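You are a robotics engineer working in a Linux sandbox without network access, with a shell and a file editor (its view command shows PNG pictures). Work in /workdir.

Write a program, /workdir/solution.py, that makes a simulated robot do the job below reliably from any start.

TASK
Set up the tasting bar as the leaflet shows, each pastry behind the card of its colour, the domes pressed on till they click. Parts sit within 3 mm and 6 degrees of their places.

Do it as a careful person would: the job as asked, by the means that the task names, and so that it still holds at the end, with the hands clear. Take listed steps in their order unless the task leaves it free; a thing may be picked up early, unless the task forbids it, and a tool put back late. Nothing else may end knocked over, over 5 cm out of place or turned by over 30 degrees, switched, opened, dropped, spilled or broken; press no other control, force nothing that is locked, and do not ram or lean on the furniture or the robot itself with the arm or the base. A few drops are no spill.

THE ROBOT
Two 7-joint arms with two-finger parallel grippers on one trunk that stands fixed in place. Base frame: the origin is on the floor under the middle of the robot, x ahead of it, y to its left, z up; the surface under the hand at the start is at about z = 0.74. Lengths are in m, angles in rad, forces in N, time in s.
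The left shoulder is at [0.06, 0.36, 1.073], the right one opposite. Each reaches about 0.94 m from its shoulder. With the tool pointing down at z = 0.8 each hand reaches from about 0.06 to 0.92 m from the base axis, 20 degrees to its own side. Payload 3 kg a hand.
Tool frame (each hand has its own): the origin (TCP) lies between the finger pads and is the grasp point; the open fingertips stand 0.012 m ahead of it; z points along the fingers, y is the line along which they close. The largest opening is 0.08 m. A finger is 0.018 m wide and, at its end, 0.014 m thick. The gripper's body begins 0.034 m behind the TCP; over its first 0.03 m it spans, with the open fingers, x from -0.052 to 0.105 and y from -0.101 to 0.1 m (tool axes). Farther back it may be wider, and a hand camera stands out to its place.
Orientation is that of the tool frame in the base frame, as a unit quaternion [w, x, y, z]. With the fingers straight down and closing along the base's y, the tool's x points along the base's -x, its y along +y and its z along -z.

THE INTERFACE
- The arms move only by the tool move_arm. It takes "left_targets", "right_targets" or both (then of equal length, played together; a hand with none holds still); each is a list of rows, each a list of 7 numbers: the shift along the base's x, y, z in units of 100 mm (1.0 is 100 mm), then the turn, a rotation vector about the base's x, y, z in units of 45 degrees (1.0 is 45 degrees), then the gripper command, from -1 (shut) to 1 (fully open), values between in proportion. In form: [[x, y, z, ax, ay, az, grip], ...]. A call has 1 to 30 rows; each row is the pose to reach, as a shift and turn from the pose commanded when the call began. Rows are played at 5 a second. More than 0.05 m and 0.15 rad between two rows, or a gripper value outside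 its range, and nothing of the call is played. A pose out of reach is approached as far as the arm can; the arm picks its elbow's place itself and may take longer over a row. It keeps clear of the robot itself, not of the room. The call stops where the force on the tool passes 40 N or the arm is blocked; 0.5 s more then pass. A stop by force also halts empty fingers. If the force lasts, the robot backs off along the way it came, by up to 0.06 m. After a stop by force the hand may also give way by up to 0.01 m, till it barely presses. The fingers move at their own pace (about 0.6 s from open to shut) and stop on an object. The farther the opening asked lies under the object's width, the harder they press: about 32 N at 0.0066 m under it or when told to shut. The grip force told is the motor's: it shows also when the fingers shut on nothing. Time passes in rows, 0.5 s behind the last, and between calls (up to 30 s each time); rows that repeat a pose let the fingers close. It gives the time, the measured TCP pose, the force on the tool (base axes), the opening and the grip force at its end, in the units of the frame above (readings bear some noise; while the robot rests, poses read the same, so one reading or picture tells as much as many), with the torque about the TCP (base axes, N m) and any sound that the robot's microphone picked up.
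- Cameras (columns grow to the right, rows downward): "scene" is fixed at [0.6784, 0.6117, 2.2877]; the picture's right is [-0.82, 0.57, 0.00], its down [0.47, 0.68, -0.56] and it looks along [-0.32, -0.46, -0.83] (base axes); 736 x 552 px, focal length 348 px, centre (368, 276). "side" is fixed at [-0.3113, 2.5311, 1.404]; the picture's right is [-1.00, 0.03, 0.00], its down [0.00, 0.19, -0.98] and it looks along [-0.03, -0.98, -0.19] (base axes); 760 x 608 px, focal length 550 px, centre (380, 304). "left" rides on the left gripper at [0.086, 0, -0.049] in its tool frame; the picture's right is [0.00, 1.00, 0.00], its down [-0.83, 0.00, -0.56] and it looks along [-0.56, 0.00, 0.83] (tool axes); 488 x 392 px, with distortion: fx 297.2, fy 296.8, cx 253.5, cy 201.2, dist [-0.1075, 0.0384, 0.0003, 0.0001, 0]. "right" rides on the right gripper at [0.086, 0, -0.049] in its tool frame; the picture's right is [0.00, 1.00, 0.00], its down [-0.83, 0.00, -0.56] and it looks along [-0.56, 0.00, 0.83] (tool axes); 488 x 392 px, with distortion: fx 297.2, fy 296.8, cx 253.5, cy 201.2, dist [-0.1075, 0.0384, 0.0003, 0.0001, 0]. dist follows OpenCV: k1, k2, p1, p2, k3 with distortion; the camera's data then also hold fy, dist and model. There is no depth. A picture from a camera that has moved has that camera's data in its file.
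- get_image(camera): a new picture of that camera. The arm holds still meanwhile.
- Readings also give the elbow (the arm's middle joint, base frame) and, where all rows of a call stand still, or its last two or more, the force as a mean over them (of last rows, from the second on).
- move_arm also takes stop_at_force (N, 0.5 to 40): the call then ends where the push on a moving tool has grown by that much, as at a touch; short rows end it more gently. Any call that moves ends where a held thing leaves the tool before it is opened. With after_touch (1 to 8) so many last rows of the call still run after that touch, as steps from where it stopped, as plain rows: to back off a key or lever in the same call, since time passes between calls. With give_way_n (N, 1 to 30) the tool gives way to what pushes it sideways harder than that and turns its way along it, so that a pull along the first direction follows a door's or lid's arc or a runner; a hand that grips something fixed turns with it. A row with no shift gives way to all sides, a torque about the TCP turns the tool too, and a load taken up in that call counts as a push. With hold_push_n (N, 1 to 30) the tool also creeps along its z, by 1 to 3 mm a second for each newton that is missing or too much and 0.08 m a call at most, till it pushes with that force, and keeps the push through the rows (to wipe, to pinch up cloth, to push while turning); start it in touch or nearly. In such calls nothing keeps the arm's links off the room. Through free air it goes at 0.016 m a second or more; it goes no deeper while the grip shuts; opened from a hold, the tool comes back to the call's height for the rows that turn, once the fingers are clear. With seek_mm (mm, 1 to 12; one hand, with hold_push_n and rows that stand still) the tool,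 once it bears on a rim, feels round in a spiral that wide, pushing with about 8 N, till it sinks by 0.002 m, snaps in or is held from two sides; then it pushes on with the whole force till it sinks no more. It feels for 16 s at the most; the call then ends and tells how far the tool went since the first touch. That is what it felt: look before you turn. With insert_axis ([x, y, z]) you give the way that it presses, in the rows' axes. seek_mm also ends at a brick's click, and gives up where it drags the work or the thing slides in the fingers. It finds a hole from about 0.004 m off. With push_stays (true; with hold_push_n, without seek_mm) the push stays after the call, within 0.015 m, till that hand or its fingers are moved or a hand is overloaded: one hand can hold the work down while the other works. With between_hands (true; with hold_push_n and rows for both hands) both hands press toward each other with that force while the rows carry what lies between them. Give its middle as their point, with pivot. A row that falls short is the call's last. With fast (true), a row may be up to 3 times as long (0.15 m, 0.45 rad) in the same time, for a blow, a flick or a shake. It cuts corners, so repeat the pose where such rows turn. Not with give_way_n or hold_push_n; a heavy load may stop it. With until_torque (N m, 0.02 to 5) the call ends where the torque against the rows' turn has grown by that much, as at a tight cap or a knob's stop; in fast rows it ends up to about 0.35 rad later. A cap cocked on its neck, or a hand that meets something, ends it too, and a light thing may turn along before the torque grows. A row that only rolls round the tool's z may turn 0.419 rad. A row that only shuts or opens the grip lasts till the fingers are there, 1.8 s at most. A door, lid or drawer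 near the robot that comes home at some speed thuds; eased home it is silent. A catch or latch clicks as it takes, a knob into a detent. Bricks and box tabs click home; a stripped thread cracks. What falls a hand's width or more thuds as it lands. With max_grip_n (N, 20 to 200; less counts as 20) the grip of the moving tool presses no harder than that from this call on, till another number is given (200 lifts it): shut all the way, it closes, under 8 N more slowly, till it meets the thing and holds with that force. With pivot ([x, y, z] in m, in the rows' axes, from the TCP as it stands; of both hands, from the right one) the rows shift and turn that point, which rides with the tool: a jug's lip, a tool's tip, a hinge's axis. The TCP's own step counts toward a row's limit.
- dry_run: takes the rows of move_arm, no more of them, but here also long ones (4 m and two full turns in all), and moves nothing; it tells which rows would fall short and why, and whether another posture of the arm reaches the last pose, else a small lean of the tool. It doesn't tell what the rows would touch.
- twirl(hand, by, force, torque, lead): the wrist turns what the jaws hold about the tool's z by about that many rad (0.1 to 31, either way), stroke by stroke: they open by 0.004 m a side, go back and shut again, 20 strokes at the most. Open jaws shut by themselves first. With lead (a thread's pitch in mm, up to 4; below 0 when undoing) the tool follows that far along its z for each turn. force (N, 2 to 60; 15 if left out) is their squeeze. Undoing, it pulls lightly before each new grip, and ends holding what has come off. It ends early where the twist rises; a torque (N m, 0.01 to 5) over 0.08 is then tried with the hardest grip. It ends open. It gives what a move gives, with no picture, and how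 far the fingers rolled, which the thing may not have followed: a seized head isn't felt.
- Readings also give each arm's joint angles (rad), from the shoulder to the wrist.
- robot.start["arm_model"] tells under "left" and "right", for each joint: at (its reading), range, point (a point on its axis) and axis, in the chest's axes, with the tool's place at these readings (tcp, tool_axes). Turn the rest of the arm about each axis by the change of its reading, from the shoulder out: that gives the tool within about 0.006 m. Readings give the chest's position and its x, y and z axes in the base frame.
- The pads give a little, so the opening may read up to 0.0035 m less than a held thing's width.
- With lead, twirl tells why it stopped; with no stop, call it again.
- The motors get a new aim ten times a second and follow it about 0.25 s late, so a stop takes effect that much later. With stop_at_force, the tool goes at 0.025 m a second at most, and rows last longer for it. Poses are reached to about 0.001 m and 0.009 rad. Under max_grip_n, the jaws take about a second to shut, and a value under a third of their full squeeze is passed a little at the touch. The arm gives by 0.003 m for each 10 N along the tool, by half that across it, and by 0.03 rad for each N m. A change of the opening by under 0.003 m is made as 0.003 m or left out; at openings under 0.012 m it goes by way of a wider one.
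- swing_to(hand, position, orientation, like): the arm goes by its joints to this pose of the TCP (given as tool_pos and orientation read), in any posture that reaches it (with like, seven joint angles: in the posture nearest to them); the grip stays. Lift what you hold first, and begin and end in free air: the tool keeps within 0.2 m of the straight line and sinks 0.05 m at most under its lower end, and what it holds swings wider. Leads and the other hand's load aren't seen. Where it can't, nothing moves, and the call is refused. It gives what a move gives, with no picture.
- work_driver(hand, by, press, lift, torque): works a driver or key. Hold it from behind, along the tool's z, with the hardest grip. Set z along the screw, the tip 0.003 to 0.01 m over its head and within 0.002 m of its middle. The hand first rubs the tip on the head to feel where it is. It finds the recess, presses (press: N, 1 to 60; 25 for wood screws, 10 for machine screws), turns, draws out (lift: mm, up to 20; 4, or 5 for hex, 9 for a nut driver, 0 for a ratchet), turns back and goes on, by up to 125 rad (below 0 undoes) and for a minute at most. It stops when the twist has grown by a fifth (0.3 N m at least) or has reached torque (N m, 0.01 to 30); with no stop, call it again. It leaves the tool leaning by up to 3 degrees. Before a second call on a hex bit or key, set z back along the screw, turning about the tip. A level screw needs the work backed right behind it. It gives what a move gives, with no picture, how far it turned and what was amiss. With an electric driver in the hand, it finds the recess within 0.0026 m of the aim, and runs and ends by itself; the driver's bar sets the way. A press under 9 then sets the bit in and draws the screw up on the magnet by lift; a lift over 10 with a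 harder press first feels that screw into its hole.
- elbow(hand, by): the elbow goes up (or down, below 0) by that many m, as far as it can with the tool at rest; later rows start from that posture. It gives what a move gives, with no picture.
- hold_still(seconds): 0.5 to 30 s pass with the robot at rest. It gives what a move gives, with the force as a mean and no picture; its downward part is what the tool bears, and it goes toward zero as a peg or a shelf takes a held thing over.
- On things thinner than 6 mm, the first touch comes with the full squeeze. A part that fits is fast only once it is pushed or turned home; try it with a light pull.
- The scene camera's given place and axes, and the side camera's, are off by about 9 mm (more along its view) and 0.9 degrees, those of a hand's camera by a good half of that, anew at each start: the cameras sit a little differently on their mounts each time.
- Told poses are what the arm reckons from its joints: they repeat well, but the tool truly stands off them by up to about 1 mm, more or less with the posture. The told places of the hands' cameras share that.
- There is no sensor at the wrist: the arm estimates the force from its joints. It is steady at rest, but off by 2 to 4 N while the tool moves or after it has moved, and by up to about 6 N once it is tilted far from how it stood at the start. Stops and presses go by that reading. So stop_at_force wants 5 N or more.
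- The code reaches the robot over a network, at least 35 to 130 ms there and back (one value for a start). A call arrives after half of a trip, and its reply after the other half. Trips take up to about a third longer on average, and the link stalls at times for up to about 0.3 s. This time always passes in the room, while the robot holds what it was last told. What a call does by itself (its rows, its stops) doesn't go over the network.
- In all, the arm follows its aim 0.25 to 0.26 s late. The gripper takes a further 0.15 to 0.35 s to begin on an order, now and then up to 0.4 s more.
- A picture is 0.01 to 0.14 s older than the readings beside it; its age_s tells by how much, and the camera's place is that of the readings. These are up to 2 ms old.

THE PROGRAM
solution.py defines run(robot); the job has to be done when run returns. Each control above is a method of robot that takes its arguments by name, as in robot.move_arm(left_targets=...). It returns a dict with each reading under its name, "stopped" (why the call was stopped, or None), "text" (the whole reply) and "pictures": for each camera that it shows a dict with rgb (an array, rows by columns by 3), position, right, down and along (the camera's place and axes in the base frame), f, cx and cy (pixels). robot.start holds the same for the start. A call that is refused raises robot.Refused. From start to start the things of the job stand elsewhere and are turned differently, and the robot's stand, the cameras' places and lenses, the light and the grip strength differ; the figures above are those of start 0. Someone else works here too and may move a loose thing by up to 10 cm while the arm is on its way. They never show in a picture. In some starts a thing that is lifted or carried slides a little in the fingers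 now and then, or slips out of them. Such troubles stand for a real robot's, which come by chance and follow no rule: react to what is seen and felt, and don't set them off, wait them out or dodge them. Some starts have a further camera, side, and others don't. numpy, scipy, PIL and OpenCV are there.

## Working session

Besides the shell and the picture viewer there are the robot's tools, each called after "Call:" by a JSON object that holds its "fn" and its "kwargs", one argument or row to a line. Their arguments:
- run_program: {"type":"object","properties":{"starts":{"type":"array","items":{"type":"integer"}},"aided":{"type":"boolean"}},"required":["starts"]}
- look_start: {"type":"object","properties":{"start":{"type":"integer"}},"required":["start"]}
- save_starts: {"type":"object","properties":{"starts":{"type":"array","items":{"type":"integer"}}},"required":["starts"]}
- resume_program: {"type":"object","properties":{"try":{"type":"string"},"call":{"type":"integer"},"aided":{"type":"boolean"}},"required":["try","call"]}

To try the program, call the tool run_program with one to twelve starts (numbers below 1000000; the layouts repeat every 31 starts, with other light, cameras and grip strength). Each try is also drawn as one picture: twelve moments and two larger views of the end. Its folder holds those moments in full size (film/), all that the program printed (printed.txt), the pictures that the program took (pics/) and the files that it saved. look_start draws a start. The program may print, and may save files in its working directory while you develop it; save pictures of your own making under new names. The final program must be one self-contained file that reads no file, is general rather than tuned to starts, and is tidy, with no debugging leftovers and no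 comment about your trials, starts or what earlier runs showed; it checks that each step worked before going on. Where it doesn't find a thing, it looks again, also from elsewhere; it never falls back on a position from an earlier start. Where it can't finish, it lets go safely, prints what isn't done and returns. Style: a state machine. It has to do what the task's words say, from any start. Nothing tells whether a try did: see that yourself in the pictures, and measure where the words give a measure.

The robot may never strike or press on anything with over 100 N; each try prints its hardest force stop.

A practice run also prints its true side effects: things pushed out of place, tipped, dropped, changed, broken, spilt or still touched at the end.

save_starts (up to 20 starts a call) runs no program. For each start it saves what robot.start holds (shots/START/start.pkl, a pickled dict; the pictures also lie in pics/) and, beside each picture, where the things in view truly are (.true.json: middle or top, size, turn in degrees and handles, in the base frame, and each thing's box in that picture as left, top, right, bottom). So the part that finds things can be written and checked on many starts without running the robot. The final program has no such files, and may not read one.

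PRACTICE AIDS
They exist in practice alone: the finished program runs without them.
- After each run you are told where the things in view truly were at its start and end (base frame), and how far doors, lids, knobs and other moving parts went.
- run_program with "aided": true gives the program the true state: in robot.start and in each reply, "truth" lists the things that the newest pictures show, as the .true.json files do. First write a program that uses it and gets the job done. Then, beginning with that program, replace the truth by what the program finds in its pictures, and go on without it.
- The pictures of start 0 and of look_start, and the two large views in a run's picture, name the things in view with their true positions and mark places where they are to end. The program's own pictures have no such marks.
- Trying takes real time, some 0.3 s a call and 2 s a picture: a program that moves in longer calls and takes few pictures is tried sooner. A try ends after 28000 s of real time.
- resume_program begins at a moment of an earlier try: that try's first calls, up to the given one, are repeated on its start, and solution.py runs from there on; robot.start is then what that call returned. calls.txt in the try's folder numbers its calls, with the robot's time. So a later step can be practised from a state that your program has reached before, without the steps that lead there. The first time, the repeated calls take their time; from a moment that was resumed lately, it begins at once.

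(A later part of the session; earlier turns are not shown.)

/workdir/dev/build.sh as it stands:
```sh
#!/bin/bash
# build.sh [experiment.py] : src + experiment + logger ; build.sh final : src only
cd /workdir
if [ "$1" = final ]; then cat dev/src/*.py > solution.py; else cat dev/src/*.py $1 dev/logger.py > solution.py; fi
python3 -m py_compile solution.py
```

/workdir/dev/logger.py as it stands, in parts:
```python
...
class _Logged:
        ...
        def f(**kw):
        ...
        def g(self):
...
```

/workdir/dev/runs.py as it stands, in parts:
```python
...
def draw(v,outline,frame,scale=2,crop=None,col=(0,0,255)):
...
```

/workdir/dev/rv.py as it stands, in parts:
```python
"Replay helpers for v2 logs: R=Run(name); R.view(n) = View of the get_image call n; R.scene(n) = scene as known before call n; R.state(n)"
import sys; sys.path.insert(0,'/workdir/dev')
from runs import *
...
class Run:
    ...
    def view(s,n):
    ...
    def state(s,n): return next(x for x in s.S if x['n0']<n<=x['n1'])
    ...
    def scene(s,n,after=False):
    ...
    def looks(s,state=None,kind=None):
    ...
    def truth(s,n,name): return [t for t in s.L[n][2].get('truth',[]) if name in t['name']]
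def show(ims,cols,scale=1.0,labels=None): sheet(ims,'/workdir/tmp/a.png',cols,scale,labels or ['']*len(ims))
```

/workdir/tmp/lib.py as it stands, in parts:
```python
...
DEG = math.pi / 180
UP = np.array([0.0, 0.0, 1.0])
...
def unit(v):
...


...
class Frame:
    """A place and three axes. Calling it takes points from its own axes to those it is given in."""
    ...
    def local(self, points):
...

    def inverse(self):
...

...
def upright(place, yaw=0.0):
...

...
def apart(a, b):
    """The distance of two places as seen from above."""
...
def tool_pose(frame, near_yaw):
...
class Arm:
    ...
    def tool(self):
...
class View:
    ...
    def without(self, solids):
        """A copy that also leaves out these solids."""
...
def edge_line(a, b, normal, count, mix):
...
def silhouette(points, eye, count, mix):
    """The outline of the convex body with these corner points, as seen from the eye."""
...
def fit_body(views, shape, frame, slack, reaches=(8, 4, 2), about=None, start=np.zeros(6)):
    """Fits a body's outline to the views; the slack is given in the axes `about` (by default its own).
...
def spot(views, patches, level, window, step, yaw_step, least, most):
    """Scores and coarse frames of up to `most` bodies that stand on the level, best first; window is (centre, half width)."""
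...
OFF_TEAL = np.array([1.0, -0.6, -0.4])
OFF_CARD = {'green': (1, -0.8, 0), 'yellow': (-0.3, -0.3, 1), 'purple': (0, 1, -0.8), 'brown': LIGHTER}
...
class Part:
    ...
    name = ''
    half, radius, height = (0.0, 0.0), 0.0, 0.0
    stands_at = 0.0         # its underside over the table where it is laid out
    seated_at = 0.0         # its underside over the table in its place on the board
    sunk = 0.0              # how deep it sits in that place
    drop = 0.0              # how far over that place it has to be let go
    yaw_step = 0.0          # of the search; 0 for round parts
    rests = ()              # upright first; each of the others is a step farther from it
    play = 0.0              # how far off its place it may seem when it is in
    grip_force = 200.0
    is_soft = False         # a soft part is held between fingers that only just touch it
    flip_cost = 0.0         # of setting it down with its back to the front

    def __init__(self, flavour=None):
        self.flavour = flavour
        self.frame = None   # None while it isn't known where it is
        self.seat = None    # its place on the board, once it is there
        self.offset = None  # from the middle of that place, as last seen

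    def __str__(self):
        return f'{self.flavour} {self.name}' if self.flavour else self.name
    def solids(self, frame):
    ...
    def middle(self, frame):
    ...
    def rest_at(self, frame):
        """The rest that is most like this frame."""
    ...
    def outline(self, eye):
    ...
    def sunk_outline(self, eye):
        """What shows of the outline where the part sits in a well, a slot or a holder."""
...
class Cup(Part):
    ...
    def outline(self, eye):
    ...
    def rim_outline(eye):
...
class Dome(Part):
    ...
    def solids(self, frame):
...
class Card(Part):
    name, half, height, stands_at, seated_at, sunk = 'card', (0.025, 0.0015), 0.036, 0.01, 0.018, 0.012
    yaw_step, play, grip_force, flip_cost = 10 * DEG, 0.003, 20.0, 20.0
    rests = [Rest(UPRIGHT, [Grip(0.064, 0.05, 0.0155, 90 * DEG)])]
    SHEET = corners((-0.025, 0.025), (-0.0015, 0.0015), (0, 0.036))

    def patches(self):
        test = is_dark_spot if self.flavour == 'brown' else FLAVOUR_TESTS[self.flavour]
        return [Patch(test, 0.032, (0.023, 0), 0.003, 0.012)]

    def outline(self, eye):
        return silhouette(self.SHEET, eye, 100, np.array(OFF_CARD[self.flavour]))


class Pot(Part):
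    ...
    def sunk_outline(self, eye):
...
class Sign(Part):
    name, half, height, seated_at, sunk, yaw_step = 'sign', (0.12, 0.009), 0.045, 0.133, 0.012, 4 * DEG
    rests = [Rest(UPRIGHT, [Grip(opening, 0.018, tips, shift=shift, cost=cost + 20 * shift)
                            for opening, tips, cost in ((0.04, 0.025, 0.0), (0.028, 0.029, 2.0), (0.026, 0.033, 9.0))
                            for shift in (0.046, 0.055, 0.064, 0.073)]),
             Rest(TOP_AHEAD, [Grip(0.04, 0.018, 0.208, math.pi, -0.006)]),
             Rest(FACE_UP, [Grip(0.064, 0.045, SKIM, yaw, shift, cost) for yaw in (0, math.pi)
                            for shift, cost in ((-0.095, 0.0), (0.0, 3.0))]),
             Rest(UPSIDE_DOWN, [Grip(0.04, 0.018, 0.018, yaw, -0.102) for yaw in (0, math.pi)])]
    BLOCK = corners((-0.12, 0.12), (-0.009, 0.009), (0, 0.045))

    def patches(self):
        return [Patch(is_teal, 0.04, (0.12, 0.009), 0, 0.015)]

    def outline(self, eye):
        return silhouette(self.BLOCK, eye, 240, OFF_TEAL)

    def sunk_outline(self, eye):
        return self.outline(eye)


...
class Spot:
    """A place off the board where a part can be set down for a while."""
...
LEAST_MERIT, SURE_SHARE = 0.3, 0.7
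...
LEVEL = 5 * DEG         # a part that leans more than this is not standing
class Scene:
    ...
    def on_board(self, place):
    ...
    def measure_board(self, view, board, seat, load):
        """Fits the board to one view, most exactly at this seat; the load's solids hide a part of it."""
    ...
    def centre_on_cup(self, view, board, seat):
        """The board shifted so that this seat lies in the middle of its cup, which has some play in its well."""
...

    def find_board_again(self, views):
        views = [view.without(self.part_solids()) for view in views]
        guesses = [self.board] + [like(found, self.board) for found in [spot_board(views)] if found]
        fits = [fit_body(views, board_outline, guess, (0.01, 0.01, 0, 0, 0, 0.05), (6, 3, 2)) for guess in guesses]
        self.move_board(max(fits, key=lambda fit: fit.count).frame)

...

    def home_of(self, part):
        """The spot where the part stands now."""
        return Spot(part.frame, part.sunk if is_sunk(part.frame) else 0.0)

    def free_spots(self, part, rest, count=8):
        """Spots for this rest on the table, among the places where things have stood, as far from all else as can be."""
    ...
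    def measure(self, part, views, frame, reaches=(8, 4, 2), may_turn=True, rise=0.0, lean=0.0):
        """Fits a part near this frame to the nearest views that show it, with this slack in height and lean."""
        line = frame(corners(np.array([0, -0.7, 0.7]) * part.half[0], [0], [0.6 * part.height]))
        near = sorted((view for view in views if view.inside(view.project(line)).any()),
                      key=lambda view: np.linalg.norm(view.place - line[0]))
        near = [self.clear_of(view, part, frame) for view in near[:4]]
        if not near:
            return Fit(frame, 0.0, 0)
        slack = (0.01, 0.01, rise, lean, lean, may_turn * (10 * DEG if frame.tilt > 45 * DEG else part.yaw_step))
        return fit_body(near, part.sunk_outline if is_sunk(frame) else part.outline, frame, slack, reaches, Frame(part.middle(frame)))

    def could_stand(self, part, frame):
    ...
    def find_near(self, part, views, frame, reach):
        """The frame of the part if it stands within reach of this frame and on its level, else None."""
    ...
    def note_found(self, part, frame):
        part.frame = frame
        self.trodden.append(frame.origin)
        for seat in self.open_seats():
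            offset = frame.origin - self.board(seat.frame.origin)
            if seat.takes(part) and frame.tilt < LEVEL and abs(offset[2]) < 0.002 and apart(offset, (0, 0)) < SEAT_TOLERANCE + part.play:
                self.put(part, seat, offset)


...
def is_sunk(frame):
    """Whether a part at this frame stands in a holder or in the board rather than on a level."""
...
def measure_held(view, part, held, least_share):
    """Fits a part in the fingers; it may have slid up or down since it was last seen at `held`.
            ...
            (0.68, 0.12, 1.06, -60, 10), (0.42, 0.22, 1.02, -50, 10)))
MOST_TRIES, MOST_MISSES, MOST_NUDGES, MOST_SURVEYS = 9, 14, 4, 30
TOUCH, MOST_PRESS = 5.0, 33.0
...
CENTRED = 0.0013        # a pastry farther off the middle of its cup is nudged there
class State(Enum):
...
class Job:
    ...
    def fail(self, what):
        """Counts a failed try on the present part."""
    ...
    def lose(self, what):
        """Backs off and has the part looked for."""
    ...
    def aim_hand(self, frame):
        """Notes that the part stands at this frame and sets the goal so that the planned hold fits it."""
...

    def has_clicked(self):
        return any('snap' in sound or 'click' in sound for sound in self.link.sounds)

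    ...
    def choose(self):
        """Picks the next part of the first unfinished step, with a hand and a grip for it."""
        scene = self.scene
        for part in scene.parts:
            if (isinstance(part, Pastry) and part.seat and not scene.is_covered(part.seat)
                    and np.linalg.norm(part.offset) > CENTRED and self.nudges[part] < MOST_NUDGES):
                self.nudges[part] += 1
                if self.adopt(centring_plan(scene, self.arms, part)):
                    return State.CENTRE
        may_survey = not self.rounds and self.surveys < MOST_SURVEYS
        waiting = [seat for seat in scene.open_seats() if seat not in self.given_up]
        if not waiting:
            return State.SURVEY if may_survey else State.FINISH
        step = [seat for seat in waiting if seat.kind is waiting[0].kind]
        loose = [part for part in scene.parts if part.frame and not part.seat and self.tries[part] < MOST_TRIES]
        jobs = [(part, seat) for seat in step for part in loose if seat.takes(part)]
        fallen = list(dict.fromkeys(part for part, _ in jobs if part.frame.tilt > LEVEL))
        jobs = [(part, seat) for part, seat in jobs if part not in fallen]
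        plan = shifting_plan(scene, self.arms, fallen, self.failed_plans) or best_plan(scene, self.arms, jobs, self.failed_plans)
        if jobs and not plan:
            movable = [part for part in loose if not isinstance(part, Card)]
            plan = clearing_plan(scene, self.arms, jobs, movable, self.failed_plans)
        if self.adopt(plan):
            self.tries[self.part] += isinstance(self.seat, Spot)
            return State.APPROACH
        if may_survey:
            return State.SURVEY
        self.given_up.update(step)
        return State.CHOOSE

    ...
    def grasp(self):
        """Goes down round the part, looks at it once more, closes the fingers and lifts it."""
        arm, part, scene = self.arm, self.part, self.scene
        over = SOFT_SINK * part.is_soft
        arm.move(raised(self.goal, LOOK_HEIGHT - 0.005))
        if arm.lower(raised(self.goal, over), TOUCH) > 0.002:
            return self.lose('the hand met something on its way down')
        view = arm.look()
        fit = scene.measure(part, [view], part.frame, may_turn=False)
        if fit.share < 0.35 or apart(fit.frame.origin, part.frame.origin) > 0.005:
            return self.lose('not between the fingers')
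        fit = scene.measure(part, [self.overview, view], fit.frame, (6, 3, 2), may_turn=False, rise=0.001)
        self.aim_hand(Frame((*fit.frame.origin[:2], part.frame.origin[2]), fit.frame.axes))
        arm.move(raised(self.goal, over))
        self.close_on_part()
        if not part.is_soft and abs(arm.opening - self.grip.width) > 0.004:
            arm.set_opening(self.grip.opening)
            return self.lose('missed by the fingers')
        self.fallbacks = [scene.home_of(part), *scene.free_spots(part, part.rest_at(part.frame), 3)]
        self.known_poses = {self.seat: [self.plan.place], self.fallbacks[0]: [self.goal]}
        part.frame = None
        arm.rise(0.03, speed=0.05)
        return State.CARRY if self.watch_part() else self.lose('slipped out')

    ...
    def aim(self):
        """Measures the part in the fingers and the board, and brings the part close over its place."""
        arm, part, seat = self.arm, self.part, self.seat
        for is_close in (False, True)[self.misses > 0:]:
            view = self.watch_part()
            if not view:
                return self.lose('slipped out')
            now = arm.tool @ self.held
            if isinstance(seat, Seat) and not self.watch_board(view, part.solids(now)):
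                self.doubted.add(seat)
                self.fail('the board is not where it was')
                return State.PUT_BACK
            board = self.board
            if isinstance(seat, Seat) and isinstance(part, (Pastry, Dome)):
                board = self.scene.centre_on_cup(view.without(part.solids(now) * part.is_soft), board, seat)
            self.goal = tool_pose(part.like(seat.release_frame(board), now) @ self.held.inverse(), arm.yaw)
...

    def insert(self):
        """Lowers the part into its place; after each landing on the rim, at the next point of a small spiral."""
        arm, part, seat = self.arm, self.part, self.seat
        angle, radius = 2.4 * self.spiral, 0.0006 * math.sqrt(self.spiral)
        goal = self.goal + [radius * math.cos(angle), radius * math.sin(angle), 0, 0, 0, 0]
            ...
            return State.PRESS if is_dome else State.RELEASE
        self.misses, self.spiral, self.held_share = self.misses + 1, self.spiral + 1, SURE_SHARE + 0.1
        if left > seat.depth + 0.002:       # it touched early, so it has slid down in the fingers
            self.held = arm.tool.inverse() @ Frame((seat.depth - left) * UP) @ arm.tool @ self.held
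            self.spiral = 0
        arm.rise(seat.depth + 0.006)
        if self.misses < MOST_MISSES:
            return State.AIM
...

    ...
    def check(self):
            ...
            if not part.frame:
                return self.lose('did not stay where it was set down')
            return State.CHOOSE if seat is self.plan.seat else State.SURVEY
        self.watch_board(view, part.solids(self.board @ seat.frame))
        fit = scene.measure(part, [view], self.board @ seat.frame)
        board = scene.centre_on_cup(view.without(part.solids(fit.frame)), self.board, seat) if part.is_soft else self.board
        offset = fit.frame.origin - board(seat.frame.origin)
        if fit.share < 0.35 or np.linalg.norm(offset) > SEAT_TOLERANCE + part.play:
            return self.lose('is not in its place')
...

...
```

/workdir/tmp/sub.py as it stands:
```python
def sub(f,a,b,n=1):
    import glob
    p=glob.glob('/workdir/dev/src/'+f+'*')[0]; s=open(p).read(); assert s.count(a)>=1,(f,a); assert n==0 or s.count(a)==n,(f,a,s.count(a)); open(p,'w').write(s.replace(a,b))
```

View /workdir/tmp/a.png

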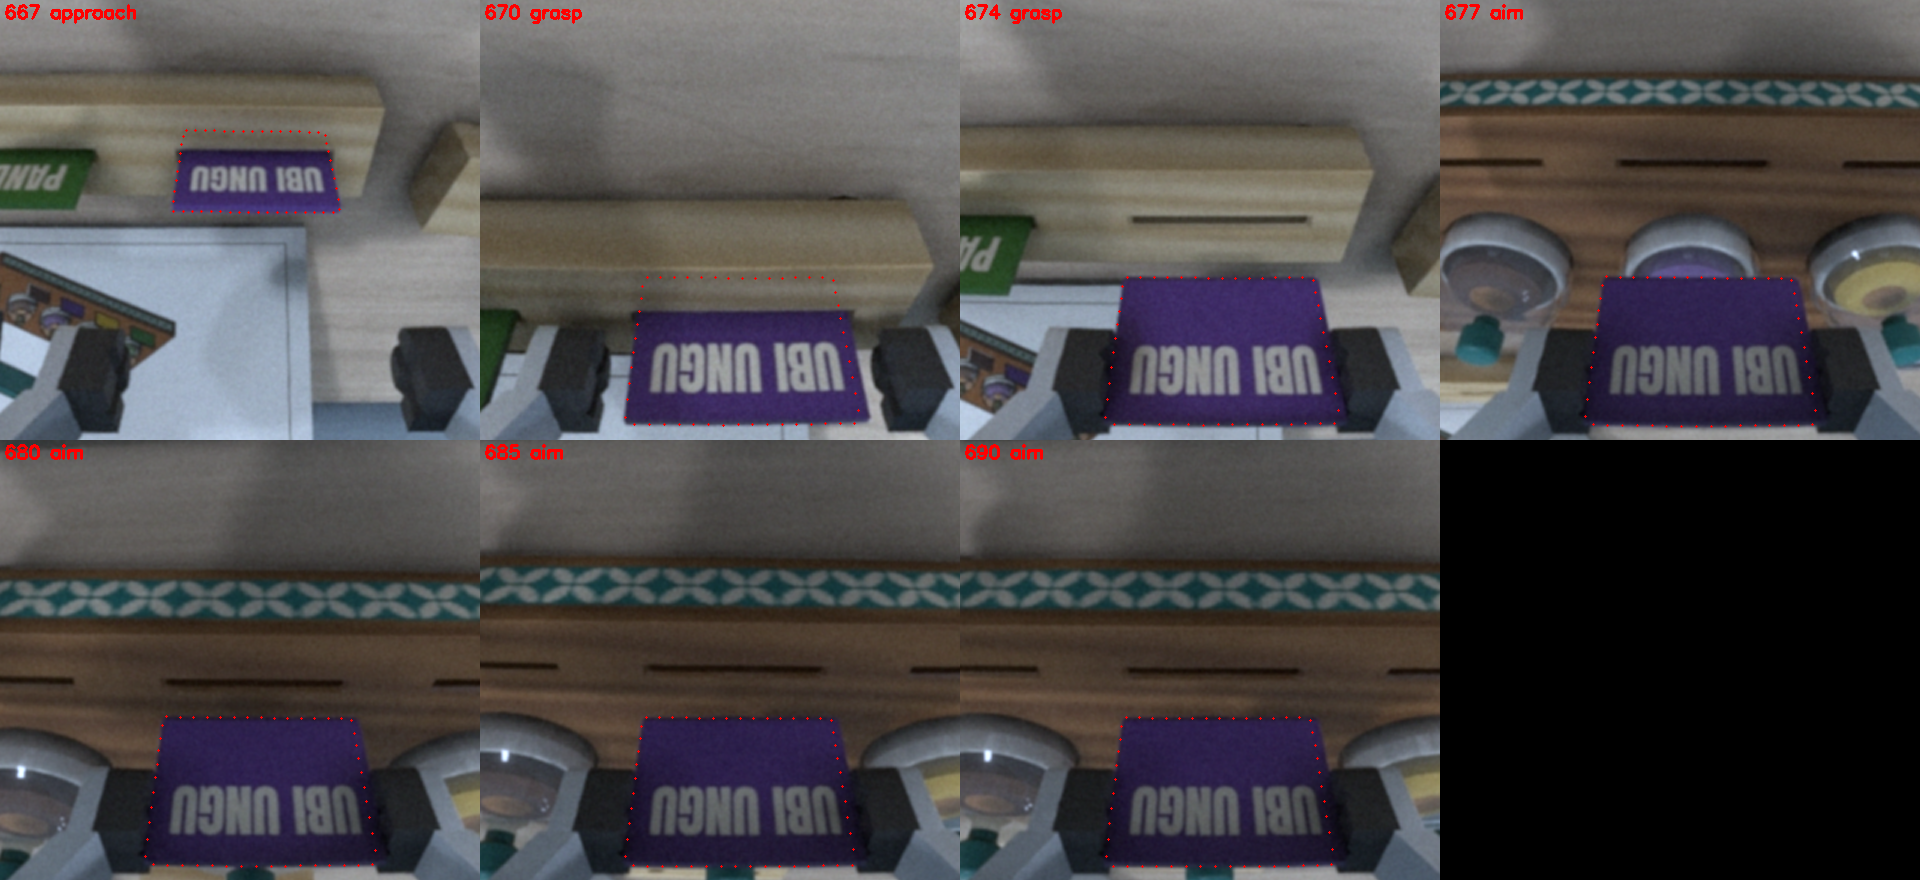

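```bash
cd /workdir; cat > tmp/q.py <<'E'
import sys; sys.path.insert(0,'/workdir/dev')
from rv import *
ims=[]
for run in ['026_start5','026_start4','026_start1','026_start23']:
    R=Run(run)
    for n in R.looks(['check'],['pastry']):
        x=R.state(n)
        if x['seat'] is None: continue
        v=R.view(n); sc=R.scene(n); p=sc.parts[x['part']]; seat=sc.seats[x['seat']]; T=R.truth(n,p.flavour+' bak')[0]; C=min(R.truth(n,'cup'),key=lambda t:apart(t['centre'],T['centre']))
        b=sc.measure_board(v,sc.board,seat,p.solids(sc.board@seat.frame)).frame
        fit=sc.measure(p,[v],b@seat.frame); vw=v.without(p.solids(fit.frame)); nominal=upright(b((*seat.frame.origin[:2],Cup.seated_at)))
        cf=fit_body([vw],Cup.rim_outline,nominal,(.001,.001,0,0,0,0),(6,3,2)); lv=upright((0,0,0),tool_pose(v.tool,0)[3]); f=lambda d:'%5.1f %5.1f'%tuple(lv.local(d)[:2]*1e3)
        print(run[9:],n,p.flavour[:2],'past-cup',f(fit.frame.origin-cf.frame.origin),'true',f(np.subtract(T['centre'],C['centre'])),'| cup-well',f(cf.frame.origin-nominal.origin),'%.2f %d'%cf[1:],'%.2f'%fit.share)
        if run=='026_start5' and len(ims)<6:
            im=draw(v,np.vstack([p.sunk_outline(fit.frame.local(v.place)),Cup.rim_outline(0)+np.r_[fit.frame.local(cf.frame.origin),np.zeros(9)]]),fit.frame,3,480); ims.append(im)
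show(ims,3)
R=Run('026_start23'); last=None
for n in range(249,600):
    T=R.truth(n,'green bak')
    if T and T[0]['centre']!=last: last=T[0]['centre']; print(n,R.state(n)['state'],last,T[0]['tilt'])
E
python3 tmp/q.py
```

```text
5 166 ye past-cup   1.2  -0.3 true   0.5  -0.8 | cup-well  -0.3   0.0 0.79 31 0.97
5 189 br past-cup   1.4   0.4 true   1.1   0.9 | cup-well   0.3   0.7 0.78 29 0.80
5 199 br past-cup   0.2   1.4 true   0.5   0.9 | cup-well  -0.4   0.2 0.89 34 0.93
5 209 br past-cup   0.2   1.3 true   0.3   1.0 | cup-well  -0.6  -0.1 0.93 37 0.92
5 219 br past-cup   0.2   0.5 true  -1.0   0.3 | cup-well  -0.6  -0.3 0.85 34 0.95
5 331 gr past-cup   0.2   0.1 true   0.0   0.0 | cup-well  -0.1   0.2 0.95 69 1.00
5 354 pu past-cup  -2.4   1.2 true  -2.4   1.8 | cup-well   0.2   0.7 0.95 81 1.00
5 364 pu past-cup   1.2   0.9 true   1.1   0.9 | cup-well   0.3  -0.1 0.83 35 0.93
5 378 pu past-cup   0.2   0.9 true   0.7   0.7 | cup-well   0.1  -0.1 0.75 30 0.88
4 163 br past-cup   1.8   0.5 true   1.4   1.4 | cup-well  -0.0  -0.2 0.73 33 0.83
4 173 br past-cup   0.6   1.0 true   0.5   1.3 | cup-well  -0.1  -0.7 0.74 32 0.88
4 196 pu past-cup   2.3   0.8 true   1.4   0.3 | cup-well   0.2   0.2 0.75 33 0.96
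4 206 pu past-cup   0.1   1.3 true   0.2   1.4 | cup-well  -0.4  -0.7 0.80 33 0.88
4 232 gr past-cup   1.3   0.5 true   0.8   0.6 | cup-well  -0.7  -0.1 0.76 42 1.00
4 242 gr past-cup   0.2   0.5 true   0.0   0.0 | cup-well  -0.3  -0.8 0.72 31 1.00
4 270 ye past-cup  -0.1   0.6 true   0.0   0.0 | cup-well   0.0   0.2 0.79 41 0.80
1 231 ye past-cup   2.3  -1.1 true   1.5  -1.3 | cup-well   0.1   0.4 0.82 31 0.97
1 241 ye past-cup   0.0   0.7 true   0.2   1.0 | cup-well  -0.5  -0.4 0.84 38 1.00
1 264 br past-cup   1.6   0.0 true   1.3   0.6 | cup-well  -0.0   0.7 0.82 32 0.81
1 277 br past-cup  -0.1  -0.9 true  -0.3  -0.9 | cup-well  -0.3  -0.3 0.83 34 0.94
1 323 gr past-cup   0.7   0.8 true   0.0   0.0 | cup-well   0.2   0.7 0.90 35 1.00
1 372 pu past-cup  -1.2   0.4 true  -0.5   0.9 | cup-well  -0.9  -0.2 0.90 73 1.00
23 211 pu past-cup  -0.7   1.0 true   0.6   0.8 | cup-well   0.0   0.3 0.75 30 0.87
23 238 gr past-cup   1.5  -0.3 true   2.8   0.4 | cup-well   1.2  -0.2 0.79 38 0.99
23 252 gr past-cup   0.2  -0.6 true   0.0   0.0 | cup-well   0.0   1.2 0.86 38 1.00
23 275 ye past-cup   0.8  -0.8 true   0.9  -0.5 | cup-well   0.1   0.8 0.85 39 0.97
23 298 br past-cup   1.1  -0.1 true   0.9  -0.4 | cup-well  -0.2   0.1 0.83 38 0.87
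249 centre [0.616, 0.242, 0.779] 0
418 insert [0.616, 0.241, 0.779] 0
422 insert [0.615, 0.242, 0.779] 0
423 insert [0.616, 0.242, 0.779] 0
561 insert [0.616, 0.241, 0.779] 0
562 insert [0.615, 0.242, 0.779] 0
566 insert [0.617, 0.24, 0.779] 1
567 insert [0.617, 0.24, 0.78] 2
568 insert [0.617, 0.24, 0.779] 0
575 insert [0.617, 0.241, 0.779] 0
576 insert [0.619, 0.239, 0.78] 2
578 insert [0.618, 0.239, 0.779] 0
581 insert [0.619, 0.239, 0.78] 3
583 insert [0.619, 0.24, 0.779] 0
586 insert [0.619, 0.239, 0.779] 1
591 press [0.62, 0.239, 0.78] 3
593 release [0.619, 0.239, 0.779] 0
```

View /workdir/tmp/a.png

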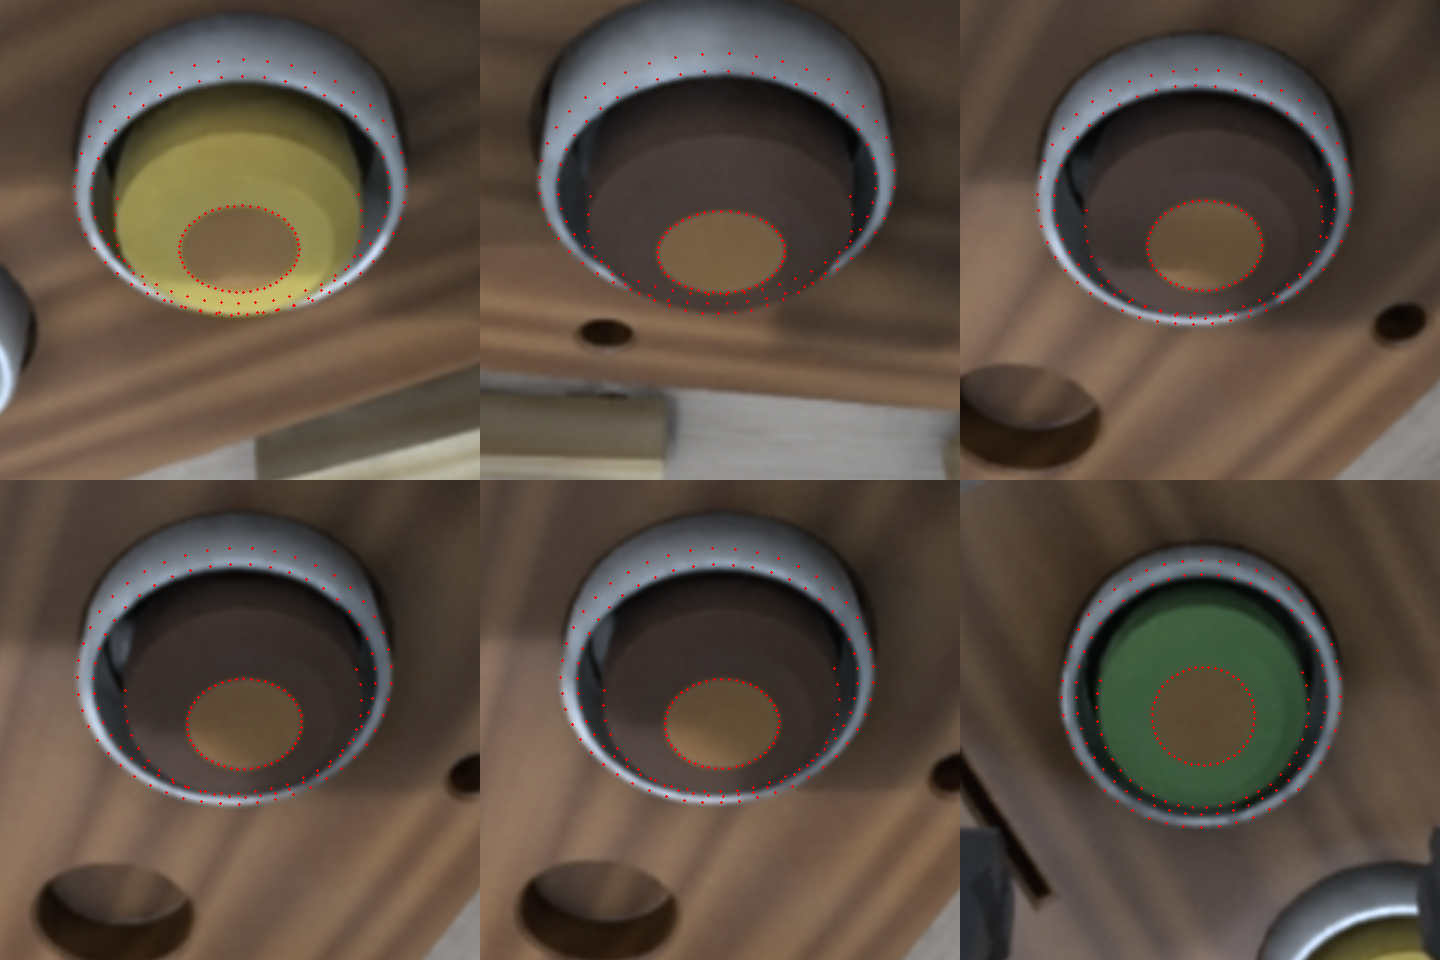

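```bash
cd /workdir; cat > tmp/e8.py <<'E'
import sys; sys.path.insert(0,'/workdir/tmp')
from sub import sub
sub('25','''        return silhouette(self.SHEET, eye, 100, np.array(OFF_CARD[self.flavour]))
''','''        outline = silhouette(self.SHEET, eye, 120, np.array(OFF_CARD[self.flavour]))
        return outline[(outline[:, 2] < self.LETTERING[0]) | (outline[:, 2] > self.LETTERING[1])]
''')
sub('25','''(-0.0015, 0.0015), (0, 0.036))
''','''(-0.0015, 0.0015), (0, 0.036))
    LETTERING = (0.018, 0.033)      # it comes so near to the sides that it would be taken for them
''')
sub('25','''        return silhouette(self.BLOCK, eye, 240, OFF_TEAL)
''','''        brinks = [edge_line((x, -0.007, self.height), (x, 0.007, self.height), unit((x, 0, 0)), 12, OFF_TEAL)
                  for x in (-0.12, 0.12) if eye[0] / x > 1 and eye[2] > 2 * self.height]
        return np.vstack([silhouette(self.BLOCK, eye, 240, OFF_TEAL), *brinks])
''')
sub('25','''    BLOCK = corners''','''    probes = (-0.006, -0.004, -0.002, 0.002, 0.004, 0.006)
    BLOCK = corners''')
sub('25','''    play = 0.0 ''','''    probes = ()             # shifts along its x at which other edges may be taken for its ends
    play = 0.0 ''')
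sub('25','''        self.offset = None  # from the middle of that place, as last seen
''','''        self.offset = None  # from the middle of that place, as last seen
        self.is_askew = False   # it has to be stood up on the table before it can be gripped well
''')
sub('30','''        return fit_body(near, part.sunk_outline if is_sunk(frame) else part.outline, frame, slack, reaches, Frame(part.middle(frame)))
''','''        shape = part.sunk_outline if is_sunk(frame) else part.outline
        fit = fit_body(near, shape, frame, slack, reaches, Frame(part.middle(frame)))
        starts = [fit.frame @ Frame((shift, 0, 0)) for shift in part.probes if fit.share > LEAST_MERIT]
        return max([fit] + [fit_body(near, shape, start, slack, (3, 2), Frame(part.middle(start))) for start in starts],
                   key=lambda fit: fit.count)
''')
sub('30','''    def find_board_again(self''','''    def offset_in_cup(self, view, board, pastry, seat):
        """The fit of a pastry in its cup, and how far it is off the cup's middle."""
        fit = self.measure(pastry, [view], board @ seat.frame)
        return fit, fit.frame.origin - self.centre_on_cup(view.without(pastry.solids(fit.frame)), board, seat)(seat.frame.origin)

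    def find_board_again(self''')
sub('30','''        part.frame = frame
        self.trodden''','''        part.frame, part.is_askew = frame, frame.tilt > LEVEL or is_sunk(frame) and self.on_board(frame.origin)
        self.trodden''')
sub('30','''    def home_of(self, part):
        """The spot where the part stands now."""
        return Spot(part.frame, part.sunk if is_sunk(part.frame) else 0.0)
''','''    def fallback_spots(self, part):
        """Where the part can be put back: where it stands now, or on the table."""
        home = [] if part.is_askew or self.on_board(part.frame.origin) else [Spot(part.frame, part.sunk * is_sunk(part.frame))]
        return home + self.free_spots(part, part.rest_at(part.frame), 3)
''')
sub('50','''        fit = scene.measure(part, [self.overview, view], fit.frame, (6, 3, 2), may_turn=False, rise=0.001)
        self.aim_hand(Frame((*fit.frame.origin[:2], part.frame.origin[2]), fit.frame.axes))
''','''        self.fallbacks = scene.fallback_spots(part)
        self.aim_hand(scene.measure(part, [self.overview, view], fit.frame, (6, 3, 2), may_turn=False, rise=0.001).frame)
''')
sub('50','''        self.fallbacks = [scene.home_of(part), *scene.free_spots(part, part.rest_at(part.frame), 3)]
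        self.known_poses = {self.seat: [self.plan.place], self.fallbacks[0]: [self.goal]}
''','''        self.known_poses = {spot: [self.goal] for spot in self.fallbacks if apart(spot.frame.origin, part.frame.origin) < 0.006}
        self.known_poses[self.seat] = [self.plan.place]
''')
sub('50',"for part, _ in jobs if part.frame.tilt > LEVEL))","for part, _ in jobs if part.is_askew))")
sub('50','''                return self.lose('did not stay where it was set down')
''','''                return self.lose('did not stay where it was set down')
            part.is_askew = part.frame.tilt > LEVEL
''')
sub('50','''        fit = scene.measure(part, [view], self.board @ seat.frame)
        board = scene.centre_on_cup(view.without(part.solids(fit.frame)), self.board, seat) if part.is_soft else self.board
        offset = fit.frame.origin - board(seat.frame.origin)
''','''        fit, offset = scene.find_in_seat(view, self.board, part, seat)
''')
sub('30','''    def offset_in_cup(self, view, board, pastry, seat):
        """The fit of a pastry in its cup, and how far it is off the cup's middle."""
        fit = self.measure(pastry, [view], board @ seat.frame)
        return fit, fit.frame.origin - self.centre_on_cup(view.without(pastry.solids(fit.frame)), board, seat)(seat.frame.origin)
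''','''    def find_in_seat(self, view, board, part, seat):
        """The fit of a part in its seat, and how far it is off the middle; for a pastry, off the middle of its cup."""
        fit = self.measure(part, [view], board @ seat.frame)
        if isinstance(part, Pastry):
            board = self.centre_on_cup(view.without(part.solids(fit.frame)), board, seat)
        return fit, fit.frame.origin - board(seat.frame.origin)
''')
sub('50','''            board = self.board
            if isinstance(seat, Seat) and isinstance(part, (Pastry, Dome)):
''','''            if isinstance(seat, Seat) and isinstance(part, Dome) and not is_close and self.sees_pastry_shifted(view):
                self.fail('the pastry has shifted')
                return State.PUT_BACK
            board = self.board
            if isinstance(seat, Seat) and isinstance(part, (Pastry, Dome)):
''')
sub('50','''    def has_clicked(self):''','''    def sees_pastry_shifted(self, view):
        """Whether the pastry that the held dome is to cover has left the middle of its cup."""
        pastry = next(part for part in self.scene.parts if part.seat in self.seat.needs)
        fit, offset = self.scene.find_in_seat(view, self.board, pastry, pastry.seat)
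        is_shifted = fit.share > SURE_SHARE and np.linalg.norm(offset) > 1.7 * CENTRED and self.nudges[pastry] < MOST_NUDGES
        if is_shifted:
            pastry.offset = offset
        return is_shifted

    def has_clicked(self):''')
sub('50','''        if left > seat.depth + 0.002:       # it touched early, so it has slid down in the fingers
            self.held = arm.tool.inverse() @ Frame((seat.depth - left) * UP) @ arm.tool @ self.held
            self.spiral = 0
''','''        if left > seat.depth + 0.002:       # it touched early, so it has slid down in the fingers
            self.spiral = 0
        if left > seat.depth - 0.002:       # it stands on the rim, which tells how high it sits in the fingers
            self.held = arm.tool.inverse() @ Frame((seat.depth - left) * UP) @ arm.tool @ self.held
''')
sub('50',"0.0006 * math.sqrt(self.spiral)","0.0006 * self.spiral ** 0.6")
sub('50',"= 9, 14, 4, 30","= 9, 18, 5, 30")
sub('50',"self.spiral + 1, SURE_SHARE + 0.1","self.spiral + 1, SURE_SHARE")
E
python3 tmp/e8.py && dev/build.sh dev/none.py; cat > tmp/q.py <<'E'
import sys; sys.path.insert(0,'/workdir/dev')
from rv import *
for run in ['026_start5','026_start4','026_start1','026_start23']:
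    R=Run(run)
    for n in R.looks(['approach'],['sign','card']):
        x=R.state(n); sc=R.scene(n); p=sc.parts[x['part']]; v=R.view(n); T=R.truth(n,'tasting sign' if p.name=='sign' else p.flavour+' flav')[0]
        f=sc.find_near(p,[v],p.frame,.015); lv=upright(T['centre'],tool_pose(v.tool,0)[3]); g=lambda f:'%4.1f %4.1f %4.1f'%tuple(lv.local(p.middle(f))*1e3)
        if x['next']!='GRASP': continue
        ls=[m for m in R.file if m>n][:4]; p.frame=f; v2=R.view(ls[0]); a=sc.measure(p,[v2],f,may_turn=False); b=sc.measure(p,[v,v2],a.frame,(6,3,2),may_turn=False,rise=.001)
        o=[]; 
        if R.state(ls[1])['state']=='grasp':
            rd=R.rd[ls[1]-2]; h=R.L[n][1]['camera']; tool=Frame(rd[h+'_tool_pos'],Rotation.from_quat(np.roll(rd[h+'_orientation'],-1)).as_matrix()); held=tool.inverse()@b.frame; held.origin[1]=0; sh=.7
            for m in ls[1:]:
                w=R.view(m); ft=measure_held(w,p,held,sh); l2=upright((0,0,0),tool_pose(w.tool,0)[3]); d=l2.local(ft.frame.origin-(w.tool@held).origin)*1e3; held=w.tool.inverse()@ft.frame; sh=max(sh,ft.share)
                o.append('H(%.1f %.1f t%.0f %.2f)'%(d[0],d[2],ft.frame.tilt/DEG,ft.share))
        print(run[9:],n,str(p)[:3],g(f),'|',g(a.frame),'%.2f|'%a.share,g(b.frame),'%.2f'%b.share,*o)
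E
python3 tmp/q.py
```

```text
5 512 bro -0.3 -0.2  0.0 |  1.7 -0.9  0.0 0.79| -1.3 -0.1  1.0 0.90 H(1.7 -0.0 t2 0.99) H(0.0 0.0 t3 0.99) H(0.0 0.0 t2 0.92)
5 540 gre  1.4 -0.0  0.0 |  2.3  0.1  0.0 0.81|  0.8 -0.2  0.5 0.94 H(1.6 0.0 t1 0.86) H(0.0 0.0 t2 0.81) H(0.0 0.0 t1 0.86)
5 565 yel -0.3  0.2  0.0 | -0.2  0.2  0.0 0.88| -0.2  0.2 -0.0 0.91 H(2.2 0.1 t4 0.78) H(0.0 0.0 t1 0.78) H(0.1 -0.1 t0 0.90)
5 605 pur  0.4  0.2  0.0 |  0.9  0.6  0.0 0.89| -0.1  0.3  0.8 1.00 H(0.8 0.0 t2 1.00) H(0.0 0.0 t1 1.00) H(0.0 0.0 t1 1.00)
5 700 sig  0.3 -0.4  0.5 |  0.3 -0.4  0.5 0.72|  0.4 -0.4  0.1 0.85 H(0.6 0.0 t0 0.89) H(0.0 0.0 t0 0.88) H(0.0 0.0 t0 0.88)
4 420 gre  1.5  0.2  0.0 |  3.3  0.8  0.0 0.69|  0.6  0.1  0.9 0.91 H(0.6 0.0 t2 0.98) H(0.0 0.0 t2 0.96) H(0.0 0.0 t3 0.86)
4 467 yel  0.8 -0.2  0.0 |  0.2 -0.1  0.0 0.60|  0.7 -0.2 -0.0 0.73 H(0.0 0.0 t0 0.69) H(1.2 0.0 t1 0.89) H(0.0 0.0 t0 0.68)
4 500 bro  1.8 -0.1  0.0 |  2.3  0.3  0.0 0.59|  1.2 -0.1  0.6 0.80 H(0.5 0.0 t1 0.76) H(0.0 0.0 t1 0.94) H(0.0 0.0 t1 0.88)
4 588 pur  0.8 -0.2  0.0 |  2.3 -0.9  0.0 0.87| -0.2 -0.2  1.3 1.00 H(0.9 0.0 t2 1.00) H(0.0 0.0 t2 1.00) H(0.0 0.0 t2 0.95)
4 697 sig  1.7 -0.3  0.5 |  1.6 -0.2  0.5 0.82|  1.9 -0.2 -0.5 0.92 H(-0.4 0.1 t0 0.90) H(0.0 0.0 t0 0.89) H(0.0 0.0 t0 0.88)
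1 499 bro  1.1 -0.7  0.0 |  0.5 -0.5  0.0 0.71|  1.3 -0.7 -0.2 0.76 H(1.5 0.0 t3 0.75) H(0.0 0.0 t1 0.70) H(-0.5 0.2 t6 0.82)
1 521 pur  1.1  0.2  0.0 |  2.6  1.0  0.0 0.84|  0.5  0.3  0.5 0.97 H(1.3 0.0 t3 0.90) H(0.0 0.0 t2 0.74) H(0.0 0.0 t2 0.85)
1 568 gre  1.3 -0.6  0.0 |  1.8  0.1  0.0 0.80|  1.0 -0.5  0.2 0.90 H(0.7 0.0 t1 0.88) H(0.0 0.0 t1 0.83) H(0.0 0.0 t1 0.83)
1 590 yel  0.9 -0.4  0.0 |  1.0 -0.6  0.0 0.94|  0.8 -0.4  0.1 0.86 H(1.7 0.1 t5 0.87) H(-0.2 0.1 t4 0.90) H(0.0 0.0 t4 0.88)
1 698 sig  0.6  0.7  0.5 |  1.1  0.7  0.5 0.94|  1.1  0.7 -0.1 0.96 H(-0.1 -0.2 t0 0.99) H(0.0 0.0 t1 0.99) H(0.0 0.0 t1 0.99)
23 601 bro  0.1  0.5  0.0 |  0.7  1.0  0.0 0.76| -0.3  0.7  0.3 0.87 H(0.0 0.0 t0 0.45) H(0.0 0.0 t25 0.02) H(0.0 0.0 t15 0.00)
23 667 pur  0.5  0.1  0.0 |  1.9  0.2  0.0 0.84| -0.2  0.2  0.7 0.97 H(2.0 0.0 t1 0.87) H(0.0 0.0 t1 0.74) H(-0.0 -0.1 t0 0.88)
23 872 yel  0.5  0.6  0.0 | -0.1  0.7  0.0 0.86|  0.6  0.7 -0.2 0.88 H(1.8 0.1 t4 0.98) H(0.0 0.0 t0 0.90) H(0.0 0.0 t3 0.80)
23 894 gre  0.9  0.4  0.0 |  2.3  0.9  0.0 0.80|  0.2  0.4  0.7 0.93 H(1.1 0.0 t2 0.93) H(-0.0 -0.0 t1 1.00) H(0.0 0.0 t2 0.95)
23 918 bro  1.0 -0.7  0.0 |  1.3 -0.5  0.0 0.96|  0.7 -0.5  0.5 0.94 H(0.7 0.0 t2 1.00) H(0.0 0.0 t1 1.00) H(0.0 0.0 t0 0.95)
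23 1094 sig  0.1 -0.0  0.5 |  0.7  0.1  0.5 0.82|  0.7  0.0  0.2 0.86 H(-0.4 -0.3 t0 1.00) H(0.0 0.0 t0 0.95) H(0.0 0.0 t0 0.95)
```

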